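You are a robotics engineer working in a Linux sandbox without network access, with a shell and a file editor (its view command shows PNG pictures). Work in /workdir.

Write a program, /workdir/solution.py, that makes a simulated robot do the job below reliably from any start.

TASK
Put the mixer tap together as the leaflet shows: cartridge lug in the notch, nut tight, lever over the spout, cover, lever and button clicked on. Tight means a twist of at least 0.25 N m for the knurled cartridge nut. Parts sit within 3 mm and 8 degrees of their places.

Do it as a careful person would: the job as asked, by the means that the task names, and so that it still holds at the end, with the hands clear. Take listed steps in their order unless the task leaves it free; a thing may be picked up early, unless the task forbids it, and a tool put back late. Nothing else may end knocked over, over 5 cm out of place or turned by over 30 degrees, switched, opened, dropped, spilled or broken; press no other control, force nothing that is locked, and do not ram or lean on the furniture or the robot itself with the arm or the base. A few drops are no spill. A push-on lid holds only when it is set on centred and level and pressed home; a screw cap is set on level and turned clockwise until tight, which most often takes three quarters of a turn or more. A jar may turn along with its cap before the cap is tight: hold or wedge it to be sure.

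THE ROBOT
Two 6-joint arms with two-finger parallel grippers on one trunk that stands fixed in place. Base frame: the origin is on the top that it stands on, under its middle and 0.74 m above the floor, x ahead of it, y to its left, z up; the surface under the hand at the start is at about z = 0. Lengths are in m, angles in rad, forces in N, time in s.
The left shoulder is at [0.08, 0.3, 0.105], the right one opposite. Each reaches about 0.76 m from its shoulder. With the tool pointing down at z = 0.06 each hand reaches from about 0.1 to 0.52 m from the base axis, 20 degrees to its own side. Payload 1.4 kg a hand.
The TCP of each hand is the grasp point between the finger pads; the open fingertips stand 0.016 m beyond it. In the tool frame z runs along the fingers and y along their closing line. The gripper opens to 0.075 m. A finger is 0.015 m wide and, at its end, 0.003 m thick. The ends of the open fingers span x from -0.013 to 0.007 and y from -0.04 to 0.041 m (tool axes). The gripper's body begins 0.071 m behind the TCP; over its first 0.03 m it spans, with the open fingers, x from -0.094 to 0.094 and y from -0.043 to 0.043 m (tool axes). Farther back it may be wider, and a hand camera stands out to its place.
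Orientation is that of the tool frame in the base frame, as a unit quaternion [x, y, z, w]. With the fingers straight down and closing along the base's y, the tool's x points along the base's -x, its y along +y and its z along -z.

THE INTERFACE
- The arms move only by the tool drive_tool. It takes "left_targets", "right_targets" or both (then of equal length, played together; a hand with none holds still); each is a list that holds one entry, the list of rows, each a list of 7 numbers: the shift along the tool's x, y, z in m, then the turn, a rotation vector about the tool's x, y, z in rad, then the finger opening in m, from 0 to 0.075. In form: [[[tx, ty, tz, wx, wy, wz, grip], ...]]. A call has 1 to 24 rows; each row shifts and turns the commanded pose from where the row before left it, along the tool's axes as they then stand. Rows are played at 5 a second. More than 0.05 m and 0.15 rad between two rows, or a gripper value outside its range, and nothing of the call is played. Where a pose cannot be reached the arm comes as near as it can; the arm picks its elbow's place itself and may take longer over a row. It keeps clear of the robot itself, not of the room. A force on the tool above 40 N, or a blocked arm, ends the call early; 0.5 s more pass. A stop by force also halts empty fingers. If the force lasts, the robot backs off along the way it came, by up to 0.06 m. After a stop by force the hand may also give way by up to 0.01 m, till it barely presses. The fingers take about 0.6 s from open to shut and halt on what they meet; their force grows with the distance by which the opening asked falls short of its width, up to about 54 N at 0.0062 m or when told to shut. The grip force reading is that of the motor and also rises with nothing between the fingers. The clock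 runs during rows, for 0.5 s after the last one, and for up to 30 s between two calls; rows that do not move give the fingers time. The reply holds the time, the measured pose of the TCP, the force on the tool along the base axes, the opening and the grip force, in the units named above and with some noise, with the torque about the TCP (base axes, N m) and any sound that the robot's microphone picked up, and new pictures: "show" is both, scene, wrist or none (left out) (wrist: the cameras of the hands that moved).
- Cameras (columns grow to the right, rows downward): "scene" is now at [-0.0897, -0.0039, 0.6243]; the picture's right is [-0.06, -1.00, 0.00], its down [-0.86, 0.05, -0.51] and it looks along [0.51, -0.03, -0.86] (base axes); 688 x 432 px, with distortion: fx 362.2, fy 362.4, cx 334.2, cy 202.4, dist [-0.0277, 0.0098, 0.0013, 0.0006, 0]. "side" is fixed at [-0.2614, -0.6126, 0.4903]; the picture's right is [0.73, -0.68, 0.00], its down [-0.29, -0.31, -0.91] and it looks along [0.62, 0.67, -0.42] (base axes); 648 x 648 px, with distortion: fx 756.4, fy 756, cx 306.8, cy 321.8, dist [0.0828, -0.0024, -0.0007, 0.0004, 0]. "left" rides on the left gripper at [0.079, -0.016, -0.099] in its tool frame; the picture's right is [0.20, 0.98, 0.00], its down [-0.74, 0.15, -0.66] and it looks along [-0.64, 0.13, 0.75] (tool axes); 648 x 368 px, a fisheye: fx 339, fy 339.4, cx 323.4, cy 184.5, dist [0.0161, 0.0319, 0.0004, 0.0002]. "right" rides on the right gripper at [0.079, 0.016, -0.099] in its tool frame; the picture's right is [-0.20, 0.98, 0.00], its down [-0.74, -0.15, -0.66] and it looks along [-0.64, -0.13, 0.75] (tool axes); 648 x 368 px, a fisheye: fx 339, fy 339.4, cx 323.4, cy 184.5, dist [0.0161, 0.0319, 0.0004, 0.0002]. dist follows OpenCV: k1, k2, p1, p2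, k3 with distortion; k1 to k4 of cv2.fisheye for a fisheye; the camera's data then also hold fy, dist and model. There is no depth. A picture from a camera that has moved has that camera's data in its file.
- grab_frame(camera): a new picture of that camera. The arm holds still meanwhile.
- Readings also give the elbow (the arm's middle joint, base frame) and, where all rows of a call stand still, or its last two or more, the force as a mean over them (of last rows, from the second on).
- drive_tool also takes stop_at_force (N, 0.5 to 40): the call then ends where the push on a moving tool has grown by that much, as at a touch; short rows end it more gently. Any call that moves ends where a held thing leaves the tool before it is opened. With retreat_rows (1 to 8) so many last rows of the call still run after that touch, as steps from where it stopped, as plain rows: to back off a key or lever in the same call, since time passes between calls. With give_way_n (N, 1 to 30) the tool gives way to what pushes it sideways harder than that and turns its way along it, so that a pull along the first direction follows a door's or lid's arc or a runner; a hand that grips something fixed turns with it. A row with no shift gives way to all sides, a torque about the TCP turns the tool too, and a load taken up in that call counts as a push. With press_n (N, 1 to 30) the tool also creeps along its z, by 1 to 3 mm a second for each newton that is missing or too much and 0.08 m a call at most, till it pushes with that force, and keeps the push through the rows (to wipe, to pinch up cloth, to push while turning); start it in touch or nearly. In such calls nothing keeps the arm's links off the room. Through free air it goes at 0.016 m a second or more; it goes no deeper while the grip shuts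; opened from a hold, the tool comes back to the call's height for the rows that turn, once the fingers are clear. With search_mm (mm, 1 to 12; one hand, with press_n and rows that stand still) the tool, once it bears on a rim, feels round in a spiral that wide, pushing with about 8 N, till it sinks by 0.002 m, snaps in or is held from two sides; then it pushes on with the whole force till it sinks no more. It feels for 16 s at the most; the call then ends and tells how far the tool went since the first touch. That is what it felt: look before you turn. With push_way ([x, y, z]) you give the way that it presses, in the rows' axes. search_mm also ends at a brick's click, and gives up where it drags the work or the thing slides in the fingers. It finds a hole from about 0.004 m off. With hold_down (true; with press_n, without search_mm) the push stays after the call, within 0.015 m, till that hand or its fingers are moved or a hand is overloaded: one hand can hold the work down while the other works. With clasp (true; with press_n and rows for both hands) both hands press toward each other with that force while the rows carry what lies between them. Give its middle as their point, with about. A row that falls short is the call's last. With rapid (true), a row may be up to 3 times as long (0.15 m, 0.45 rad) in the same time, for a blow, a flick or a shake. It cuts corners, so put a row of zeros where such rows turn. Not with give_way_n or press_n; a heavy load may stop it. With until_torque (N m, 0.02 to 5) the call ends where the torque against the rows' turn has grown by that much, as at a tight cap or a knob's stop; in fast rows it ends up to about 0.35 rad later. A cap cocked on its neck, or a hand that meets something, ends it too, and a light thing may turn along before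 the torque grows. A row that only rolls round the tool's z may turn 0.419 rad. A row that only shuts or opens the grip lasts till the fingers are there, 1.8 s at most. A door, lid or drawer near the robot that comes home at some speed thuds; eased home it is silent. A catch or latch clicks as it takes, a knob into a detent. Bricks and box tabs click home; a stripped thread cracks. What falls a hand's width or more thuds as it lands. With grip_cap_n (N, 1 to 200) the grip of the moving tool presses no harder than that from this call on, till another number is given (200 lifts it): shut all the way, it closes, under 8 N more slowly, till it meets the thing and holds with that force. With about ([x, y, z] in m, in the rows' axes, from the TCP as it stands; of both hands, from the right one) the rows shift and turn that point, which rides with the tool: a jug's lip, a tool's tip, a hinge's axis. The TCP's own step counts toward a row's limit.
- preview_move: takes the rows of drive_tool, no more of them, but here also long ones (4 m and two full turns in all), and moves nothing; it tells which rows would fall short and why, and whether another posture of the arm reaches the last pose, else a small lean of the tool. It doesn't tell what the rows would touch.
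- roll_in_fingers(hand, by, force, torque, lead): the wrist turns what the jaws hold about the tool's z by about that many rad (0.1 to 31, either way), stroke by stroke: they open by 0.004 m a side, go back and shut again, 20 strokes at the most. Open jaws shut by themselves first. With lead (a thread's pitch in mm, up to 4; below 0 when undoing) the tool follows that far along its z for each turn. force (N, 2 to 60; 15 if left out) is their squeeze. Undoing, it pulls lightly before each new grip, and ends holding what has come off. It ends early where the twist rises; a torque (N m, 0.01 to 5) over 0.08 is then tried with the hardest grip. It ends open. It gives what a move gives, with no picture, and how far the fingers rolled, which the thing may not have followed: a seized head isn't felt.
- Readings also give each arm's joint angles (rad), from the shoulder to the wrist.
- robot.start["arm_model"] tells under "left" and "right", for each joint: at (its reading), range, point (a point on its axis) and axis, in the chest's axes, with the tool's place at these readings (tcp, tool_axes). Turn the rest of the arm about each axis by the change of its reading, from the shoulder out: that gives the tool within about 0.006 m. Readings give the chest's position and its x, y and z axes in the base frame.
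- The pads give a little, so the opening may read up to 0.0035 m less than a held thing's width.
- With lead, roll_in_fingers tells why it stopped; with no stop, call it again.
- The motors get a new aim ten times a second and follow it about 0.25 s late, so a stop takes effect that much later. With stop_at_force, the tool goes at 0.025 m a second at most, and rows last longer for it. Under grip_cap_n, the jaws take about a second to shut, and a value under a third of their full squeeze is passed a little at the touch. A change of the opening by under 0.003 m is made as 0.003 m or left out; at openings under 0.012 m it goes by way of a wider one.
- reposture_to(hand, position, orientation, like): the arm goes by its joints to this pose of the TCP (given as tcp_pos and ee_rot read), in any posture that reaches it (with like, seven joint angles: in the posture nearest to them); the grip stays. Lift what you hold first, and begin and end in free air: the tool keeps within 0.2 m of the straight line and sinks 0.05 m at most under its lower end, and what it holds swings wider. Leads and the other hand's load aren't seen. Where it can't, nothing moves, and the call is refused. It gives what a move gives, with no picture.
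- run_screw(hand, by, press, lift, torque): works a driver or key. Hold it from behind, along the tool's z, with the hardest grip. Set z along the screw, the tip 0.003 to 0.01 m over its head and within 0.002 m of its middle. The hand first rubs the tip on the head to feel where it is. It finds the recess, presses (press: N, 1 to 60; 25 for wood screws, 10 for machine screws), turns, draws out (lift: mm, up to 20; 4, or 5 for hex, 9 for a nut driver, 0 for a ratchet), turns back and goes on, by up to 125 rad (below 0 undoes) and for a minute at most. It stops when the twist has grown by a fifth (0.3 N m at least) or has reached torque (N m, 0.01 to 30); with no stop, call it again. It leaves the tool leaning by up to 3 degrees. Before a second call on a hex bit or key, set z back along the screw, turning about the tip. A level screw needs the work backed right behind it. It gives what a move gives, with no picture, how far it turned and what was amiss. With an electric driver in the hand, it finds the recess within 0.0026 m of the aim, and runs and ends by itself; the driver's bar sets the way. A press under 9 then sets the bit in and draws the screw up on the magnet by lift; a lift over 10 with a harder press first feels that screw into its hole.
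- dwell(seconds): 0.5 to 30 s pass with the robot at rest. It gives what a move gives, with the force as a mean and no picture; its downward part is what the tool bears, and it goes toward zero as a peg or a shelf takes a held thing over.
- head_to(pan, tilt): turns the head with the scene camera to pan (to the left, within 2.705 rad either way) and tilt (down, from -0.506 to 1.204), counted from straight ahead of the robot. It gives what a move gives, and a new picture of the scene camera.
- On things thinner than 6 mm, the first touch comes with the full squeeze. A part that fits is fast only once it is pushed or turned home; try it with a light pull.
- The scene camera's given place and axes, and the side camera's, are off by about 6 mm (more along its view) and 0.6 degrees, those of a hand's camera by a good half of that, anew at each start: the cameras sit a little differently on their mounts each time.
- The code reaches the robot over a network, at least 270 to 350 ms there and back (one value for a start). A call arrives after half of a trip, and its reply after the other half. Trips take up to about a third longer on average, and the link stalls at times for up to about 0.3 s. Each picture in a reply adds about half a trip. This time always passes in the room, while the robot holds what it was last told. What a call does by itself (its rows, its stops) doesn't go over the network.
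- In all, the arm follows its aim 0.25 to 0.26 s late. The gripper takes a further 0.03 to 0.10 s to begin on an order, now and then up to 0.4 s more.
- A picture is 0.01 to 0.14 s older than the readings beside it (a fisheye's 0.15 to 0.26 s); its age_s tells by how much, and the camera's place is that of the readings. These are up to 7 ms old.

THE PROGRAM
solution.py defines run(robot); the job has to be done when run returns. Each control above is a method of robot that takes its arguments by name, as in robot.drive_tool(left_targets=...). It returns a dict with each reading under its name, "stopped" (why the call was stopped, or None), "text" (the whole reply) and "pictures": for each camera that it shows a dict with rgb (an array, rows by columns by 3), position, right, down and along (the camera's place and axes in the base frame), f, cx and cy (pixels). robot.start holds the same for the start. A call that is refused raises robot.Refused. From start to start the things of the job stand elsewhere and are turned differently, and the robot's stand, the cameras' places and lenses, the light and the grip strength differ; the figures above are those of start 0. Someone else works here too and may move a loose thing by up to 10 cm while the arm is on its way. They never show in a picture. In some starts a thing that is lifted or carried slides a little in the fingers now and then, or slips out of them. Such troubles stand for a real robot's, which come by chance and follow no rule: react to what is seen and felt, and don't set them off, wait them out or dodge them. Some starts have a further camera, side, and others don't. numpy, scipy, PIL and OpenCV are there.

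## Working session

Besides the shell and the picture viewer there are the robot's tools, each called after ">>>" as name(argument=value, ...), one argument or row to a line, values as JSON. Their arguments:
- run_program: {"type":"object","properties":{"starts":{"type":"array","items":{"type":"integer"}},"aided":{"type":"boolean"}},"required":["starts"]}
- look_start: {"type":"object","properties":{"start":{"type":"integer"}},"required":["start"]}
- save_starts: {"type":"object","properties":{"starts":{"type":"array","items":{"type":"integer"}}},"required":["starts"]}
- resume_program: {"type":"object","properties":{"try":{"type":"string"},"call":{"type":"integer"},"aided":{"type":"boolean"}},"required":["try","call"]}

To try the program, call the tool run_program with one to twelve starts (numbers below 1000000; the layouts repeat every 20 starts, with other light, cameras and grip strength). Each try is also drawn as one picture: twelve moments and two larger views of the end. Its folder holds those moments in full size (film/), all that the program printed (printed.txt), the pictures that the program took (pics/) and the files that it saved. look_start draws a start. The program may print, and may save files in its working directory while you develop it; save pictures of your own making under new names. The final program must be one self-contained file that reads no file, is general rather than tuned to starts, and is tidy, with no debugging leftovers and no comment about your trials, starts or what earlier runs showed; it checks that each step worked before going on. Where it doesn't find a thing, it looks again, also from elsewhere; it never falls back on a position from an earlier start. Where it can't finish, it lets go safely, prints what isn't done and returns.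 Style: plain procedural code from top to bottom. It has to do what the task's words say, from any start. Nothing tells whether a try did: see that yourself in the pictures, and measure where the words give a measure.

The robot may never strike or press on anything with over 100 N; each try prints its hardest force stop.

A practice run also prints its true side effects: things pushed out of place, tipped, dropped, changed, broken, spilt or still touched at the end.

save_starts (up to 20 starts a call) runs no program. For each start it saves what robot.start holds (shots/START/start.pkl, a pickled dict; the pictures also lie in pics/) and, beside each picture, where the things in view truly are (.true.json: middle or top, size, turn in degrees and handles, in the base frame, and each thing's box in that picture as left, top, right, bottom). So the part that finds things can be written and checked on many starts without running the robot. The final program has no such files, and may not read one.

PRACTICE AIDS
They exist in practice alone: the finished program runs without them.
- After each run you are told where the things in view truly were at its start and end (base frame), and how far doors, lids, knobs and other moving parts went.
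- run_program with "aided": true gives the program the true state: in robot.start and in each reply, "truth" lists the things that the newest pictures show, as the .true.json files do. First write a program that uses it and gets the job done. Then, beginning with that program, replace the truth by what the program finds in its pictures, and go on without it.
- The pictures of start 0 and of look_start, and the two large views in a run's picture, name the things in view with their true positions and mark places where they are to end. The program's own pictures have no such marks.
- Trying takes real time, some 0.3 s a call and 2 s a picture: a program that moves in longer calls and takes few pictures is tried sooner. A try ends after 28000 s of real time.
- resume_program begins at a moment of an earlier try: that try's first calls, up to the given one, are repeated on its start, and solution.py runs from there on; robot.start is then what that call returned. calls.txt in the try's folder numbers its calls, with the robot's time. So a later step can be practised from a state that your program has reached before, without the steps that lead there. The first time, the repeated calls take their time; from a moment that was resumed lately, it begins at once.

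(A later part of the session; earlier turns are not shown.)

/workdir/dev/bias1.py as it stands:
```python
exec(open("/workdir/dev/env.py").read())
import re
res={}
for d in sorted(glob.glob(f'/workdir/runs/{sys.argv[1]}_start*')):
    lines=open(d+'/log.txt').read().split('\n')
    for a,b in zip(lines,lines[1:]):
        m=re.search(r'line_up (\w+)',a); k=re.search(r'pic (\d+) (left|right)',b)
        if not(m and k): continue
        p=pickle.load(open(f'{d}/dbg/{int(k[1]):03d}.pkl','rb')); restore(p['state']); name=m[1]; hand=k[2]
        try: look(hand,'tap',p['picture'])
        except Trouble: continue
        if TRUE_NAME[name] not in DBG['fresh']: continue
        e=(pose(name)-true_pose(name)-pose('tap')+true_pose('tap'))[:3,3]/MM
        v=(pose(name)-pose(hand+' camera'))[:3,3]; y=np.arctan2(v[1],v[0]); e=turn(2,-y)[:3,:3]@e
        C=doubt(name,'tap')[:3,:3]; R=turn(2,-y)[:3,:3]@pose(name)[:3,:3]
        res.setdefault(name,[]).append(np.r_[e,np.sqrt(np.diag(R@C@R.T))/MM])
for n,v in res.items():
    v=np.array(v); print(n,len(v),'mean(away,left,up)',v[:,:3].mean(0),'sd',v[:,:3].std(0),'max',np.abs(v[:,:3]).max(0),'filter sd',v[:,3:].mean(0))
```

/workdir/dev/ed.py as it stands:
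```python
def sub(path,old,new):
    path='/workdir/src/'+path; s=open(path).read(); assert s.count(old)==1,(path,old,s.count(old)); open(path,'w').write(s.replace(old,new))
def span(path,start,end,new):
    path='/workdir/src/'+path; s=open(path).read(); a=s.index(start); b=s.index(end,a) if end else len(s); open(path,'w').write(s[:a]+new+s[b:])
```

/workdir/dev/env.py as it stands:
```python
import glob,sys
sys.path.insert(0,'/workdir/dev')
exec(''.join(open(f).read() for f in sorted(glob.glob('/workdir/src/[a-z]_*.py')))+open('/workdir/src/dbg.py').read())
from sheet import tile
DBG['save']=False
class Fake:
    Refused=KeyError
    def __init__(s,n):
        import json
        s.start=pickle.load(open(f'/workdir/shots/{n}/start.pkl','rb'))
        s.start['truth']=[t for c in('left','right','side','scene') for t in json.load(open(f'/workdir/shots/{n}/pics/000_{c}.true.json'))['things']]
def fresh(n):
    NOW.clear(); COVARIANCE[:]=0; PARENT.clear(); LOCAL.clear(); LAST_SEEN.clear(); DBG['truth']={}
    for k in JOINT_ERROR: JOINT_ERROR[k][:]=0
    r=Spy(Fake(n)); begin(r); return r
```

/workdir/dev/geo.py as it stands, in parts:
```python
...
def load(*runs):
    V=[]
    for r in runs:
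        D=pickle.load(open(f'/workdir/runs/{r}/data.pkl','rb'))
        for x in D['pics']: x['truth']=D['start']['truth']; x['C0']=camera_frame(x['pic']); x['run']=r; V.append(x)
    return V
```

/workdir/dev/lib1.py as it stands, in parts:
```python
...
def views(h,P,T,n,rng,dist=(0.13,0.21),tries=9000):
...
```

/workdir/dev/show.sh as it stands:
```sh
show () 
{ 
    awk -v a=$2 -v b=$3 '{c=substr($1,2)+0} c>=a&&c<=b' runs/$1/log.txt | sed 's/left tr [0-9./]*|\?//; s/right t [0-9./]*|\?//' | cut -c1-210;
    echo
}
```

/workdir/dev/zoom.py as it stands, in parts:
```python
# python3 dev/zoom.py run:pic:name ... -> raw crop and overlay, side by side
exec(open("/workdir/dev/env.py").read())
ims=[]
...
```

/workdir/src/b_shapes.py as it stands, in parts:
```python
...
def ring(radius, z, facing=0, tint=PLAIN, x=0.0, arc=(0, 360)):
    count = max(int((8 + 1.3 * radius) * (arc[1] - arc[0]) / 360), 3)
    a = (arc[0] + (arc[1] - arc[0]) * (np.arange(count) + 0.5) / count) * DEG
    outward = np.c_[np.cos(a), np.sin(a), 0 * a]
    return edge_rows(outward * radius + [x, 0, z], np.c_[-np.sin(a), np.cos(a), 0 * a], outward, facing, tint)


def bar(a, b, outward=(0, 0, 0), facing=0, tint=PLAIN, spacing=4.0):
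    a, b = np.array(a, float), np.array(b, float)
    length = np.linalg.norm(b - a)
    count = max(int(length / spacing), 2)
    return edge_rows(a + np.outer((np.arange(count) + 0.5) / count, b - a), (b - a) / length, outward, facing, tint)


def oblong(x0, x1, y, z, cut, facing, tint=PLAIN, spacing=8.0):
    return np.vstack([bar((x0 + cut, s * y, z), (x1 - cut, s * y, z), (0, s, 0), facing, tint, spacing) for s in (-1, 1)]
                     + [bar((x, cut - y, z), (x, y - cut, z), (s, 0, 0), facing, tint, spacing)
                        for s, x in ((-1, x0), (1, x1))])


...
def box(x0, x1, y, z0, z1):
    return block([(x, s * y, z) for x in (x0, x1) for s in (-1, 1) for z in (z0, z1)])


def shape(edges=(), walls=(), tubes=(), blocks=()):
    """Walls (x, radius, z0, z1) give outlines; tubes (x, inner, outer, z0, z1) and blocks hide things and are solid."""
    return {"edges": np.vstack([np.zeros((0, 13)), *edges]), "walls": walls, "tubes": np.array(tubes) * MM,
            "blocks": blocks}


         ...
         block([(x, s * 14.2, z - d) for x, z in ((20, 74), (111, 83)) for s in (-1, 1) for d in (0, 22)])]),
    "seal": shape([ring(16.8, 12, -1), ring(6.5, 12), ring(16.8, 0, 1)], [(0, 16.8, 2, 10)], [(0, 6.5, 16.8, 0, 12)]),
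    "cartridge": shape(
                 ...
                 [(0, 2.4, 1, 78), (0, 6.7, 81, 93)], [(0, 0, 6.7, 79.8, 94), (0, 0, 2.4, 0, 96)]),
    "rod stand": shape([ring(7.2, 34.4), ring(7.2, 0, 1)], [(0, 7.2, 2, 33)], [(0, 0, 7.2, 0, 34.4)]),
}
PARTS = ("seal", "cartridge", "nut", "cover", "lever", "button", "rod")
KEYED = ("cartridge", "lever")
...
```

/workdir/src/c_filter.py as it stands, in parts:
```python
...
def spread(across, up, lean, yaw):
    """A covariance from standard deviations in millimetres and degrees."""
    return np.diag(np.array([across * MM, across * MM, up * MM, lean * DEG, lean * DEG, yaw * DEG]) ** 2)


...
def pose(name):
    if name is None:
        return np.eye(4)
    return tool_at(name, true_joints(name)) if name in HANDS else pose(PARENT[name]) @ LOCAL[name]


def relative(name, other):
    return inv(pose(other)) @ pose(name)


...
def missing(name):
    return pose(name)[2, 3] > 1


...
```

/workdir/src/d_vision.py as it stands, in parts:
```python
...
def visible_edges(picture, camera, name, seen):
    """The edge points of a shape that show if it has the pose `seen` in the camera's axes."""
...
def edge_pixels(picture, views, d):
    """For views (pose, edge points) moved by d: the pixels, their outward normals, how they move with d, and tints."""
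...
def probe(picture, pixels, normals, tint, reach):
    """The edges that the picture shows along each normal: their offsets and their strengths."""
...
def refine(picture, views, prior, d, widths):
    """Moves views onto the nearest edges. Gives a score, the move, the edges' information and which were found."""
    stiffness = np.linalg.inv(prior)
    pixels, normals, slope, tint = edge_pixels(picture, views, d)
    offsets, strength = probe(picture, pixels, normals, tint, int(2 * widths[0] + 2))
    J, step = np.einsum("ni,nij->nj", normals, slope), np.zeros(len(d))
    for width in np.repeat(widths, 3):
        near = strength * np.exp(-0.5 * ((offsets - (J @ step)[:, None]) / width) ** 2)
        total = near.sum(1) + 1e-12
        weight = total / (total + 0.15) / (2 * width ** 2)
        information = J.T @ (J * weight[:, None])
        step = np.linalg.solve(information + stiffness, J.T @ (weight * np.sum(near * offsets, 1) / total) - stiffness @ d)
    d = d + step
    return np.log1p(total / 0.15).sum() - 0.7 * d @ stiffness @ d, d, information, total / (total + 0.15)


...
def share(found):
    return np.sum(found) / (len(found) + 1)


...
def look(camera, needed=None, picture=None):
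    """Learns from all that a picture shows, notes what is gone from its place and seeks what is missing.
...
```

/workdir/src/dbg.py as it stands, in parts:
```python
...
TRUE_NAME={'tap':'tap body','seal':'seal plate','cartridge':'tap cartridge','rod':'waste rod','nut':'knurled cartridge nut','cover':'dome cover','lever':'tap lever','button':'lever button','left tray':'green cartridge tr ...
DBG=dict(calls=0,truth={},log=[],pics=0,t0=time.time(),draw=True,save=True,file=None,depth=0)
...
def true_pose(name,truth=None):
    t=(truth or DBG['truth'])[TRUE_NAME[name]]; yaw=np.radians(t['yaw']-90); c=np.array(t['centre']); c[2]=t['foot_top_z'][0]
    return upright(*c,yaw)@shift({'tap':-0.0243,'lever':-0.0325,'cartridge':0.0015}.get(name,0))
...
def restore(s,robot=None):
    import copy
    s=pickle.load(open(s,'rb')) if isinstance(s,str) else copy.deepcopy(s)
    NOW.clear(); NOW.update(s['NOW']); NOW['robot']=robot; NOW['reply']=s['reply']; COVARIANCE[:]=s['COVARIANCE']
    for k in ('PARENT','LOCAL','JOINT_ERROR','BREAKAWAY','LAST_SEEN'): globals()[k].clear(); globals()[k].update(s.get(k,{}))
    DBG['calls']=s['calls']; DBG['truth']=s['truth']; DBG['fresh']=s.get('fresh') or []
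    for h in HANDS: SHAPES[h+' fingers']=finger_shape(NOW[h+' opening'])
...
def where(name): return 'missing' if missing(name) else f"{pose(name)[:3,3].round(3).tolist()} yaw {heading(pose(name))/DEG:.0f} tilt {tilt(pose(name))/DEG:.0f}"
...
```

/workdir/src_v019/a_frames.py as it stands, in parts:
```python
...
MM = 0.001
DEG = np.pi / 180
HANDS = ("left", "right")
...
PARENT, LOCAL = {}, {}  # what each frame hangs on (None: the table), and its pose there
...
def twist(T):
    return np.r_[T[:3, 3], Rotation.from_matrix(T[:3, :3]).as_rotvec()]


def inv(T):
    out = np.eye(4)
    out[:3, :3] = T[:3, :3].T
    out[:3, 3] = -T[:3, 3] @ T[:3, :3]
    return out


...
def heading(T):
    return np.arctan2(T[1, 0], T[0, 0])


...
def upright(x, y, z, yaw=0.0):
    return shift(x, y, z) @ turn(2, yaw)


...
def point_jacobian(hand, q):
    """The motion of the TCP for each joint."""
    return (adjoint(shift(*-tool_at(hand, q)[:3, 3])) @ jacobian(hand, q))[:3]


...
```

View /workdir/pics/m.png

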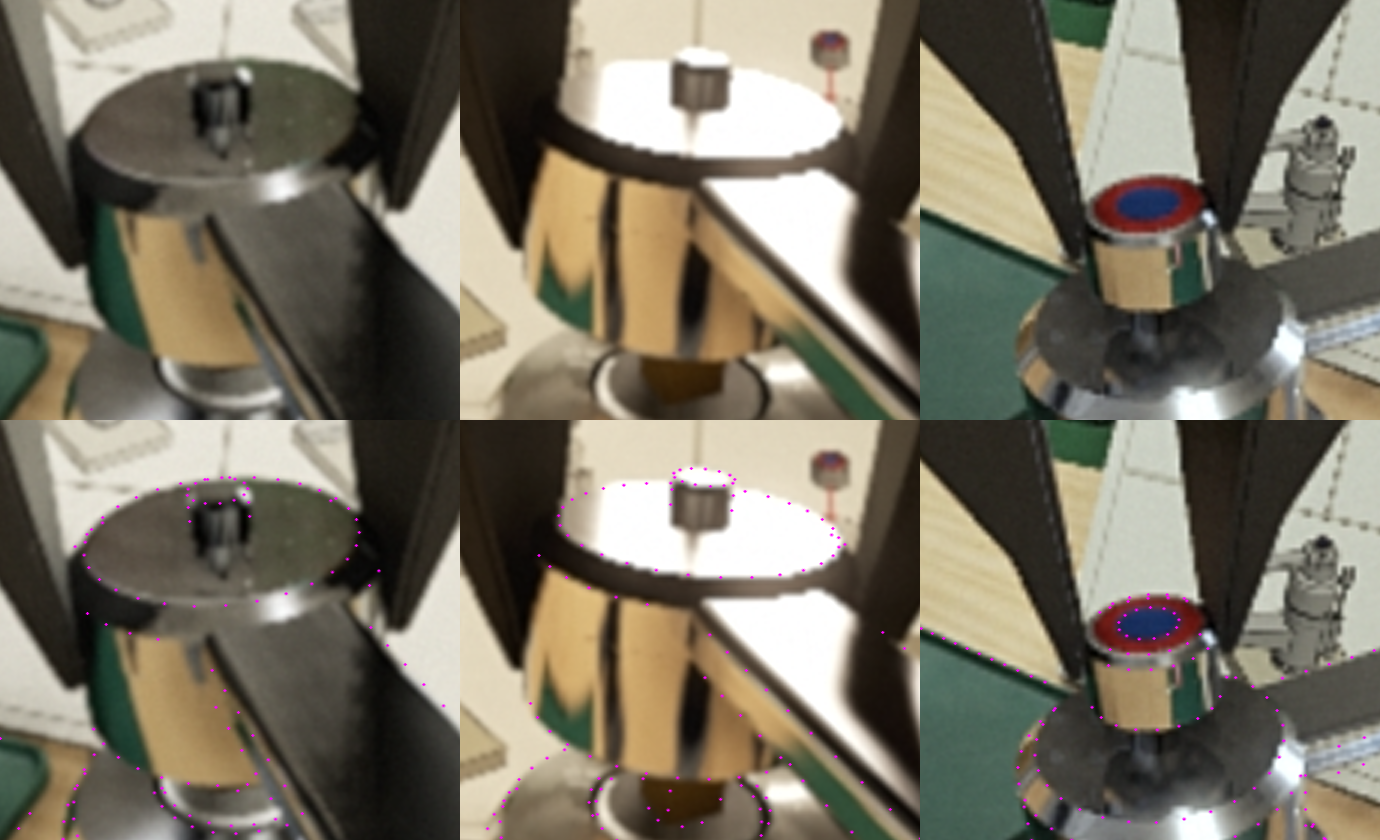

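```bash
cd /workdir; cat > dev/dims1.py <<'EOF'
# collect views of parts: (picture, seen pose, true-ish pose in camera, visible rows)
exec(open("/workdir/dev/env.py").read())
DBG['file']=None; say=lambda *a,**k:None
out=[]
for d in sorted(sum([glob.glob(f'/workdir/runs/{r}_start*') for r in sys.argv[1].split(',')],[])):
    for f in sorted(glob.glob(d+'/dbg/*.pkl'))[7:]:
        p=pickle.load(open(f,'rb')); restore(p['state']); hand=p['camera']
        if hand=='scene' or missing('tap') or any(missing(n) for n in PARTS[:6]): continue
        try: found=look(hand,None,p['picture'])
        except Trouble: continue
        if missing('tap') or np.abs((pose('tap')-true_pose('tap'))[:3,3]).max()>0.004: continue
        for name in PARTS:
            if missing(name) or TRUE_NAME[name] not in DBG['fresh'] or len(found.get(name,[]))<25 or share(found[name])<0.5: continue
            seen=relative(name,hand+' camera')
            if np.linalg.norm(seen[:3,3])>0.27 or DBG['truth'][TRUE_NAME[name]]['tilt']>1: continue
            T=true_pose(name); T[:3,3]+=(pose('tap')-true_pose('tap'))[:3,3]*[1,1,0]
            if name not in KEYED: T=upright(*T[:3,3],heading(pose(name)))
            if np.abs((T-pose(name))[:3,3]).max()>0.004: continue
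            out.append(dict(file=f,name=name,seen=seen,true=inv(pose(hand+' camera'))@T,rows=visible_edges(p['picture'],hand+' camera',name,seen),where='held' if PARENT[name] in HANDS else PARENT[name]))
pickle.dump(out,open('/workdir/dev/views.pkl','wb')); import collections; print(collections.Counter((o['name'],o['where']) for o in out))
EOF
python3 dev/dims1.py 023
cat > dev/dims2.py <<'EOF'
exec(open("/workdir/dev/env.py").read())
V=pickle.load(open('/workdir/dev/views.pkl','rb'))
def keyed(name,r):
    p=r[:3]/MM; t=r[3:6]; rad=np.hypot(p[0],p[1]); out=np.array([p[0],p[1],0])/rad
    if abs(t[2])>0.9: return ('wall',round(rad,1),0),out
    if abs(t@out)<1e-6 and abs(abs(t[0])-1)>1e-9 and abs(abs(t[1])-1)>1e-9 or name not in KEYED: return ('ring',round(rad,1),round(p[2],1)),out
    if abs(t[0])>0.9: return ('barx',round(abs(p[1]),1),round(p[2],1)),np.array([0,np.sign(p[1]),0])
    return ('bary',round(abs(p[0]),1),round(p[2],1)),np.array([np.sign(p[0]),0,0])
for name in sys.argv[1].split(','):
    W=[v for v in V if v['name']==name]; W=[v for v in W if v['where']=='held']+[v for v in W if v['where']!='held'][::3]; keys={}
    for v in W:
        pic=pickle.load(open(v['file'],'rb'))['picture']; ks=[keyed(name,r) for r in v['rows']]
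        v['id']=np.array([keys.setdefault(k,len(keys)) for k,_ in ks]); out=np.array([o for _,o in ks])
        px,nr,sl,tint=edge_pixels(pic,[(v['seen'],v['rows'])],np.zeros(6)); v['off'],v['str']=probe(pic,px,nr,tint,6)
        v['J']=np.einsum('ni,nij->nj',nr,sl); v['Jr']=np.sum(v['J'][:,:3]*out,1); v['d']=np.zeros(6); v['d0']=twist(inv(v['seen'])@v['true'])
    N=2*len(keys); x=np.zeros(N); S=np.linalg.inv(spread(0.6,0.5,1.0,3))
    for width in np.repeat([1.6,1.2,0.9,0.7],6):
        H=np.eye(N)/(0.5*MM)**2; g=np.zeros(N); back=[]; hit=np.zeros(N//2); cnt=np.zeros(N//2)
        for v in W:
            A=np.zeros((len(v['id']),N)); A[np.arange(len(A)),2*v['id']]=v['Jr']; A[np.arange(len(A)),2*v['id']+1]=v['J'][:,2]
            near=v['str']*np.exp(-0.5*((v['off']-(v['J']@v['d']+A@x)[:,None])/width)**2); tot=near.sum(1)+1e-12; w=tot/(tot+0.15)/(2*width**2); y=(near*v['off']).sum(1)/tot
            np.add.at(hit,v['id'],tot/(tot+0.15)); np.add.at(cnt,v['id'],1)
            B=np.linalg.inv(v['J'].T@(v['J']*w[:,None])+S); C=A.T@(v['J']*w[:,None]); b=v['J'].T@(w*y)+S@v['d0']
            H+=A.T@(A*w[:,None])-C@B@C.T; g+=A.T@(w*y)-C@B@b; back.append((B,C,b))
        x=np.linalg.solve(H,g)
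        for v,(B,C,b) in zip(W,back): v['d']=B@(b-C.T@x)
    print(name,len(W),'share',hit.sum()/cnt.sum())
    for k,i in sorted(keys.items()):
        if cnt[i]>60: print('  ',k[0],k[1],k[2],'-> %.2f %.2f'%(k[1]+x[2*i]/MM,k[2]+x[2*i+1]/MM),'n',int(cnt[i]),'hit %.2f'%(hit[i]/cnt[i]))
EOF
python3 dev/dims2.py seal,nut,cover,lever,button,rod,cartridge
```

```text
Counter({('cartridge', 'tap'): 164, ('nut', 'tap'): 135, ('cover', 'tap'): 122, ('lever', 'tap'): 98, ('cartridge', None): 77, ('nut', None): 77, ('lever', None): 71, ('rod', None): 71, ('button', None): 70, ('button', 'tap'): 51, ('nut', 'held'): 38, ('cover', 'held'): 38, ('seal', 'held'): 30, ('lever', 'held'): 28, ('seal', None): 27, ('button', 'held'): 26, ('cover', None): 25, ('rod', 'held'): 24, ('cartridge', 'held'): 23, ('seal', 'tap'): 12, ('rod', 'tap'): 1})
seal 43 share 0.8127174996192787
   ring 6.5 12.0 -> 6.80 12.08 n 688 hit 0.84
   ring 16.8 0.0 -> 17.39 1.10 n 526 hit 0.79
   ring 16.8 12.0 -> 17.03 11.42 n 515 hit 0.81
   wall 16.8 0 -> 17.45 -0.00 n 103 hit 0.73
nut 109 share 0.7923649604242002
   ring 12.6 24.2 -> 12.67 24.46 n 1726 hit 0.84
   ring 24.9 23.7 -> 24.94 23.95 n 1832 hit 0.79
   ring 25.0 0.0 -> 25.17 0.54 n 1720 hit 0.78
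   wall 25.0 0 -> 25.29 -0.00 n 1068 hit 0.75
cover 87 share 0.7261117545965721
   ring 13.3 37.0 -> 13.39 37.03 n 1317 hit 0.78
   ring 26.2 33.3 -> 26.12 33.63 n 2782 hit 0.74
   ring 28.6 0.0 -> 28.64 0.30 n 965 hit 0.71
   ring 28.6 28.7 -> 28.82 28.96 n 1815 hit 0.71
   wall 28.6 0 -> 28.68 -0.00 n 1002 hit 0.66
lever 85 share 0.6940430680263734
   barx 9.7 16.2 -> 8.59 15.97 n 658 hit 0.64
   barx 9.7 21.3 -> 9.24 22.00 n 1587 hit 0.66
   bary 18.0 24.7 -> 17.96 25.09 n 77 hit 0.76
   bary 85.7 21.3 -> 84.74 22.03 n 100 hit 0.76
   ring 3.9 31.0 -> 2.91 31.09 n 696 hit 0.59
   ring 18.0 24.7 -> 17.96 25.04 n 2220 hit 0.72
   ring 21.0 0.0 -> 20.89 0.78 n 828 hit 0.73
   ring 21.0 21.7 -> 21.02 22.18 n 1580 hit 0.72
   wall 3.9 0 -> 3.77 0.00 n 234 hit 0.74
   wall 21.0 0 -> 20.86 -0.00 n 517 hit 0.73
button 67 share 0.7459257592720426
   ring 4.1 11.0 -> 4.22 11.32 n 855 hit 0.82
   ring 7.8 11.0 -> 7.59 11.25 n 1022 hit 0.75
   ring 9.3 0.0 -> 9.32 0.18 n 527 hit 0.73
   ring 9.3 9.6 -> 9.50 10.03 n 1044 hit 0.69
   wall 9.3 0 -> 9.41 -0.00 n 162 hit 0.75
rod 48 share 0.7227363951466073
   ring 2.4 0.0 -> 2.29 0.18 n 120 hit 0.67
   ring 4.9 96.0 -> 4.85 95.82 n 517 hit 0.72
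   ring 6.7 79.8 -> 6.67 79.51 n 332 hit 0.70
   ring 6.7 94.0 -> 6.90 93.69 n 247 hit 0.70
   wall 2.4 0 -> 1.99 0.00 n 1786 hit 0.74
   wall 6.7 0 -> 6.60 0.00 n 172 hit 0.69
cartridge 104 share 0.7532695088463225
   barx 4.2 41.1 -> 4.19 41.91 n 196 hit 0.82
   barx 4.2 58.0 -> 3.73 57.75 n 185 hit 0.75
   barx 17.6 26.7 -> 17.64 27.01 n 84 hit 0.77
   bary 4.2 41.1 -> 4.33 42.07 n 194 hit 0.81
   bary 4.2 58.0 -> 3.38 58.08 n 189 hit 0.77
   bary 12.2 41.1 -> 12.13 41.24 n 70 hit 0.77
   ring 12.2 41.1 -> 12.11 41.20 n 1638 hit 0.74
   ring 17.6 0.0 -> 17.48 1.18 n 590 hit 0.83
   ring 17.6 11.5 -> 17.60 11.81 n 546 hit 0.83
   ring 17.6 26.7 -> 17.67 27.10 n 1057 hit 0.75
   wall 5.9 0 -> 6.31 0.00 n 1154 hit 0.73
   wall 12.2 0 -> 12.02 0.00 n 472 hit 0.67
   wall 17.6 0 -> 17.59 0.00 n 830 hit 0.76
   wall 20.6 0 -> 20.58 -0.00 n 210 hit 0.61
```

```bash
cd /workdir; cp -r src src_v023; cat > /tmp/e.py <<'EOF'
import sys; sys.path.insert(0,'/workdir/dev')
from ed import *
span('b_shapes.py','    "seal": shape(','    "rod stand"','''    "seal": shape([ring(17, 11.5, -1), ring(6.8, 12), ring(17.4, 1, 1)], [(0, 17.4, 2, 10)], [(0, 6.8, 17, 0, 11.8)]),
    "cartridge": shape(
        [ring(17.5, 1.1, 1), ring(17.6, 11.8, 1), ring(17.6, 27), ring(12.1, 41.2), oblong(-3.6, 3.6, 3.6, 58, 1, -1),
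         oblong(-4.3, 4.3, 4.3, 42, 1, 1), bar((-20.3, -2, 9.4), (-20.3, 2, 9.4)), bar((-17.6, -2, 23.7), (-17.6, 2, 23.7))]
        + [bar((a * 4.4, b * 4.4, 43), (a * 4.4, b * 4.4, 56), spacing=3) for a in (-1, 1) for b in (-1, 1)]
        + [bar((-20.3, b * 3.3, 10.5), (-20.3, b * 3.3, 22.5), spacing=3) for b in (-1, 1)],
        [(0, 17.6, 2, 26), (0, 12.1, 29, 41)], [(0, 0, 17.6, 0, 27), (0, 0, 12.1, 0, 41.2)],
        [box(-4.2, 4.2, 4.2, 40, 58), box(-20.3, 0, 3.3, 9.4, 23.7)]),
    "nut": shape([ring(25, 24, -1), ring(12.7, 24.4), ring(25.2, 0.5, 1)], [(0, 25.3, 2, 21)], [(0, 12.7, 25, 0, 24.2)]),
    "cover": shape([ring(28.6, 0.3, 1), ring(28.8, 29), ring(26.1, 33.6), ring(13.4, 37)], [(0, 28.7, 2, 26)],
                   [(0, 13.4, 28.7, 0, 29), (0, 13.4, 26.1, 0, 33.6), (0, 13.4, 15, 0, 37)]),
    "lever": shape(
        [ring(20.9, 0.8, 1), ring(21, 22.2, arc=(35, 325)), ring(18, 25), ring(2.9, 31), bar((84.7, -7, 22), (84.7, 7, 22))]
        + [bar((22, s * 9.2, 22), (81, s * 9.2, 22)) for s in (-1, 1)]
        + [bar((22, s * 9, 16.2), (81, s * 9, 16.2), (0, s, 0), 1) for s in (-1, 1)],
        [(0, 20.9, 2, 19), (0, 3.8, 26, 30)], [(0, 0, 21, 0, 22.2), (0, 0, 18, 0, 25), (0, 0, 3.4, 0, 31)],
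        [box(0, 84.7, 9.2, 16.2, 22)]),
    "button": shape([ring(9.35, 0.2, 1), ring(9.5, 10), ring(7.6, 11.2), ring(4.2, 11.3)], [(0, 9.45, 1, 8)],
                    [(0, 0, 9.4, 0, 10), (0, 0, 7.6, 0, 11.2)]),
    "rod": shape([ring(4.9, 95.8), ring(6.9, 93.7, 1), ring(6.7, 79.5, 1), ring(2.2, 0.2, 1)],
                 [(0, 2.1, 1, 78), (0, 6.6, 81, 93)], [(0, 0, 6.7, 79.5, 93.7), (0, 0, 2.2, 0, 95.8)]),
''')
EOF
python3 /tmp/e.py; python3 dev/dims1.py 023 >/dev/null; python3 dev/dims2.py seal,lever,button,rod
```

```text
seal 43 share 0.8113862041956684
   ring 6.8 12.0 -> 6.80 12.20 n 688 hit 0.84
   ring 17.0 11.5 -> 17.11 11.45 n 526 hit 0.81
   ring 17.4 1.0 -> 17.40 1.23 n 557 hit 0.79
   wall 17.4 0 -> 17.46 0.00 n 106 hit 0.73
lever 85 share 0.6923755942474465
   barx 9.0 16.2 -> 8.07 15.76 n 748 hit 0.64
   barx 9.2 22.0 -> 8.94 22.44 n 1746 hit 0.68
   bary 18.0 25.0 -> 17.96 25.24 n 80 hit 0.75
   bary 84.7 22.0 -> 84.26 22.77 n 106 hit 0.78
   ring 2.9 31.0 -> 2.92 31.23 n 590 hit 0.61
   ring 18.0 25.0 -> 17.94 25.24 n 2226 hit 0.71
   ring 20.9 0.8 -> 20.88 1.00 n 915 hit 0.71
   ring 21.0 22.2 -> 21.01 22.36 n 1548 hit 0.69
   wall 3.8 0 -> 3.75 -0.00 n 236 hit 0.75
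   wall 20.9 0 -> 20.86 0.00 n 539 hit 0.73
button 68 share 0.7518947248508364
   ring 4.2 11.3 -> 4.22 11.44 n 874 hit 0.82
   ring 7.6 11.2 -> 7.60 11.37 n 1015 hit 0.75
   ring 9.4 0.2 -> 9.32 0.26 n 516 hit 0.77
   ring 9.5 10.0 -> 9.51 10.16 n 1078 hit 0.69
   wall 9.4 0 -> 9.37 -0.00 n 165 hit 0.78
rod 49 share 0.7176158353633602
   ring 2.2 0.2 -> 2.28 0.24 n 117 hit 0.65
   ring 4.9 95.8 -> 4.87 95.78 n 526 hit 0.72
   ring 6.7 79.5 -> 6.63 79.46 n 342 hit 0.70
   ring 6.9 93.7 -> 6.90 93.62 n 246 hit 0.70
   wall 2.1 0 -> 2.00 0.00 n 1822 hit 0.73
   wall 6.6 0 -> 6.57 -0.00 n 180 hit 0.70
```

```bash
cd /workdir; python3 - <<'EOF'
import sys; sys.path.insert(0,'/workdir/dev')
from ed import *
sub('b_shapes.py','bar((22, s * 9.2, 22), (81, s * 9.2, 22))','bar((22, s * 9, 22.3), (81, s * 9, 22.3))')
sub('b_shapes.py','bar((22, s * 9, 16.2), (81, s * 9, 16.2), (0, s, 0), 1)','bar((22, s * 8.5, 16), (81, s * 8.5, 16), (0, s, 0), 1)')
sub('b_shapes.py','bar((84.7, -7, 22), (84.7, 7, 22))','bar((84.4, -7, 22.4), (84.4, 7, 22.4))')
sub('b_shapes.py','box(0, 84.7, 9.2, 16.2, 22)','box(0, 84.4, 9, 16, 22.3)')
EOF
sed -i "s/        try: look(hand,'tap',p\['picture'\])/        loosen(name,spread(1.5,1,1.2,1.5))\n        try: look(hand,'tap',p['picture'])/" dev/bias1.py; python3 dev/bias1.py 023
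```

```text
c487 SLID rod [-2.1  0.1  0.5  0.1 -1.2 -0. ] 0.77 pic 53
c113 SLID nut [ 0.8 -0.1  2.3  0.1  0.4 -0.1] 0.79 pic 67
seal 11 mean(away,left,up) [-0.59 -0.3   0.47] sd [0.58 0.24 0.56] max [1.42 0.56 1.63] filter sd [0.7  0.35 0.62]
cartridge 10 mean(away,left,up) [-0.66 -0.11  0.73] sd [0.68 0.38 0.58] max [1.5  0.73 2.16] filter sd [0.48 0.31 0.45]
nut 20 mean(away,left,up) [-0.24 -0.01  0.3 ] sd [0.6  0.42 0.4 ] max [1.47 0.84 0.86] filter sd [0.53 0.31 0.39]
cover 20 mean(away,left,up) [-0.39  0.14  0.14] sd [0.42 0.51 0.41] max [1.31 1.08 1.09] filter sd [0.44 0.32 0.4 ]
lever 11 mean(away,left,up) [ 0.64 -0.27  0.46] sd [0.99 0.35 0.87] max [1.6  0.88 2.39] filter sd [0.57 0.34 0.4 ]
button 10 mean(away,left,up) [-1.02  0.23  1.02] sd [0.71 0.3  0.57] max [2.25 0.72 2.09] filter sd [1.   0.38 0.68]
rod 7 mean(away,left,up) [-0.12  0.48  0.52] sd [0.82 0.74 0.37] max [1.28 1.34 0.86] filter sd [0.84 0.32 0.86]
```

```bash
cd /workdir; cat > dev/kick5.py <<'EOF'
exec(open("/workdir/dev/env.py").read())
fresh(0)
K=np.load('/workdir/dev/kicks.npy'); free=(np.linalg.norm(K[:,43:46],axis=1)<3)&(np.linalg.norm(K[:,40:43],axis=1)<3.2)
a,w,dq,q,last,pa=(K[:,4+6*i:10+6*i] for i in range(6))
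P=np.array([point_jacobian('left',x*DEG) for x in q]); L=P[:,2]; groups=[np.flatnonzero((K[:,0]==s)&(K[:,2]==h)) for s in np.unique(K[:,0]) for h in (0,1)]
def sim(g,B0,lever,rate,lo,hi,cross=0):
    R=np.zeros((len(K),6))
    for idx in groups:
        B=np.array(B0,float)
        for i in idx:
            way=np.sign(a[i])*(np.abs(a[i])>0.3); e=(way>0).astype(int),np.arange(6)
            thr=B[e]+lever*(L[i]+[0,.35,.28,.04,0,0])*(3.5*way-[0,6,3,6,0,0])
            pred=g*(np.abs(a[i])-thr); moved=way*dq[i]; short=np.where((pred<0)&(moved<0.05),0,pred-moved)*np.abs(way)
            R[i]=-short*way; u=np.clip(rate*short,-lo,hi); B[e]+=u; B[1-e[0],e[1]]+=cross*u
    E=np.einsum('nij,nj->ni',P,R)[free]*DEG*1000
    print(lever,rate,lo,hi,cross,R[free].std(0),'tcp',E.std(0),'99%',np.percentile(np.linalg.norm(E,axis=1),99).round(1))
sim(0.65,[[.9,1.75,1.85,1.7,1.8,1.7]]*2,0,.5,.15,.08)
g=np.array([.72,.67,.57,.45,.5,.45]); B=[[1.1,2.3,1.9,1.55,1.4,1.2],[.97,2.1,1.5,1.1,1.4,1.25]]
for args in [(0,.5,.15,.08),(1,.5,.15,.08),(1,.5,.3,.12),(1,.8,.4,.2),(1,.5,.3,.3),(1,.3,.3,.3),(1,.5,.3,.15,-.4),(1,.5,.3,.15,.4)]: sim(g,B,*args)
sim(np.array([.7,.6,.6,.55,.55,.55]),[[1.1,2.25,1.9,1.75,1.5,1.35],[.97,2.05,1.55,1.25,1.5,1.4]],1,.5,.3,.15)
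EOF
python3 dev/kick5.py
```

```text
0 0.5 0.15 0.08 0 [0.09 0.23 0.27 0.24 0.12 0.12] tcp [0.87 0.79 1.54] 99% 5.3
0 0.5 0.15 0.08 0 [0.09 0.25 0.27 0.23 0.11 0.1 ] tcp [0.84 0.73 1.53] 99% 5.4
1 0.5 0.15 0.08 0 [0.09 0.2  0.27 0.23 0.11 0.1 ] tcp [0.82 0.67 1.38] 99% 5.0
1 0.5 0.3 0.12 0 [0.09 0.19 0.26 0.22 0.11 0.1 ] tcp [0.81 0.66 1.35] 99% 5.0
1 0.8 0.4 0.2 0 [0.09 0.19 0.26 0.22 0.1  0.1 ] tcp [0.81 0.65 1.35] 99% 5.2
1 0.5 0.3 0.3 0 [0.09 0.18 0.26 0.22 0.1  0.1 ] tcp [0.78 0.65 1.36] 99% 5.1
1 0.3 0.3 0.3 0 [0.09 0.19 0.27 0.22 0.11 0.1 ] tcp [0.8  0.67 1.38] 99% 4.9
1 0.5 0.3 0.15 -0.4 [0.09 0.19 0.26 0.22 0.1  0.1 ] tcp [0.79 0.65 1.35] 99% 4.7
1 0.5 0.3 0.15 0.4 [0.09 0.19 0.27 0.23 0.11 0.1 ] tcp [0.82 0.68 1.37] 99% 5.1
1 0.5 0.3 0.15 0 [0.09 0.18 0.26 0.22 0.11 0.1 ] tcp [0.82 0.66 1.32] 99% 4.7
```

```bash
cd /workdir; . dev/show.sh; show 023_start51 391 500 | grep -v "pic \|==" | cut -c1-150 | head -40; python3 - <<'EOF'
import pickle,glob
for d in sorted(glob.glob('/workdir/runs/023_start*')):
    f=max(glob.glob(d+'/cp_*.pkl'),key=lambda f:int(f.split('_')[-1][:-4])); t=pickle.load(open(f,'rb'))['truth']
    print(d[-2:],[round((t[n]['yaw']-t['tap body']['yaw']+180)%360-180) for n in ('tap cartridge','tap lever')],end='; ')
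EOF
```

```text
c392   line_up lever 0.157
c403   -> rel [ -0.1  -0.1 156.6] tilt 0.0 yaw 0.0 F [0.7, 0.4, -0.3] w 0.0408
c403   lower lever
c413     bear 4 12 rel [  1.4   1.1 153.1] tilt 0.2 yaw -0.1 F [-0.1, -1.2, 2.1] w 0.0408
c414     bear 4 12 rel [  1.4   1.  152.8] tilt 0.0 yaw -0.3 F [-0.4, -0.8, 4.0] w 0.0408
c415     bear 4 12 rel [  1.3   1.  153. ] tilt 0.2 yaw -0.4 F [-0.2, 0.8, 5.7] w 0.0408
c415   TROUBLE fit_part lever the lever catches on the way in
c415 back_off
c417 fit_part lever
c420   line_up lever 0.157
c429   -> rel [ -0.1   0.  156.7] tilt 0.0 yaw -0.0 F [-0.3, 0.1, -1.8] w 0.0408
c429   lower lever
c439     bear 4 12 rel [  1.2   0.2 152.5] tilt 0.1 yaw -0.2 F [0.9, 1.0, 6.5] w 0.0408
c440     bear 4 12 rel [  1.3   0.1 152.4] tilt 0.1 yaw -0.3 F [0.1, -0.8, 4.0] w 0.0408
c441     bear 4 12 rel [  1.    0.3 152.5] tilt 0.2 yaw -0.5 F [-0.1, -1.6, 4.0] w 0.0408
c441   TROUBLE fit_part lever the lever catches on the way in
c441 back_off
c443 fit_part lever
c446   line_up lever 0.157
c456   -> rel [  1.8   0.7 154.2] tilt 0.5 yaw 0.0 F [0.6, 0.4, -1.5] w 0.0408
c456   lower lever
c464     bear 4 12 rel [  1.8   0.2 152.5] tilt 0.2 yaw -0.3 F [-0.9, -0.6, 3.4] w 0.0408
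c465     bear 4 12 rel [  2.    0.1 152.5] tilt 0.3 yaw -0.5 F [0.6, 0.2, 5.3] w 0.0408
c466     bear 4 12 rel [  2.    0.  152.4] tilt 0.4 yaw -0.6 F [1.0, 0.1, 5.3] w 0.0408
c466   TROUBLE fit_part lever the lever catches on the way in
c466 back_off
c468 fit_part lever
c471   line_up lever 0.157
c480   -> rel [  0.4  -1.5 156.2] tilt 0.5 yaw 0.2 F [0.1, 1.0, -0.5] w 0.0408
c480   lower lever
c494   -> rel [ -1.7   0.3 138.3] tilt 0.4 yaw -0.1 F [2.2, 1.0, 1.3] w 0.0408
c494   push_home lever
c495     bear 10 2 rel [ -1.1   0.8 137.2] tilt 0.3 yaw -0.2 F [1.4, 1.6, 9.4] w 0.0406
c496     bear 15 2 rel [ -1.    0.8 136.6] tilt 0.3 yaw -0.2 F [1.0, 0.7, 14.6] w 0.0406
c497     ! drive_tool heard: snap
c497     bear 20 2 rel [ -0.4   1.2 135.3] tilt 0.5 yaw -0.2 F [0.7, -0.1, 19.4] w 0.0408
c498     bear 10.0 1 rel [ -1.7   0.6 136.1] tilt 0.3 yaw -0.2 F [2.1, 0.7, 8.9] w 0.0408
c499     bear 0 1 rel [ -2.1  -0.  137.1] tilt 0.4 yaw -0.2 F [0.4, -0.2, -1.3] w 0.0408
c499   -> rel [ -2.1  -0.  137.1] tilt 0.4 yaw -0.2 F [0.4, -0.2, -1.3] w 0.0408

41 [3, -1]; 44 [-78, 9]; 45 [-2, -1]; 46 [-3, 114]; 47 [-87, 89]; 48 [2, -1]; 49 [0, 0]; 50 [-1, 0]; 51 [-2, 0]; 52 [1, 104]; 53 [-1, 0]; 54 [0, -1]; 
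```

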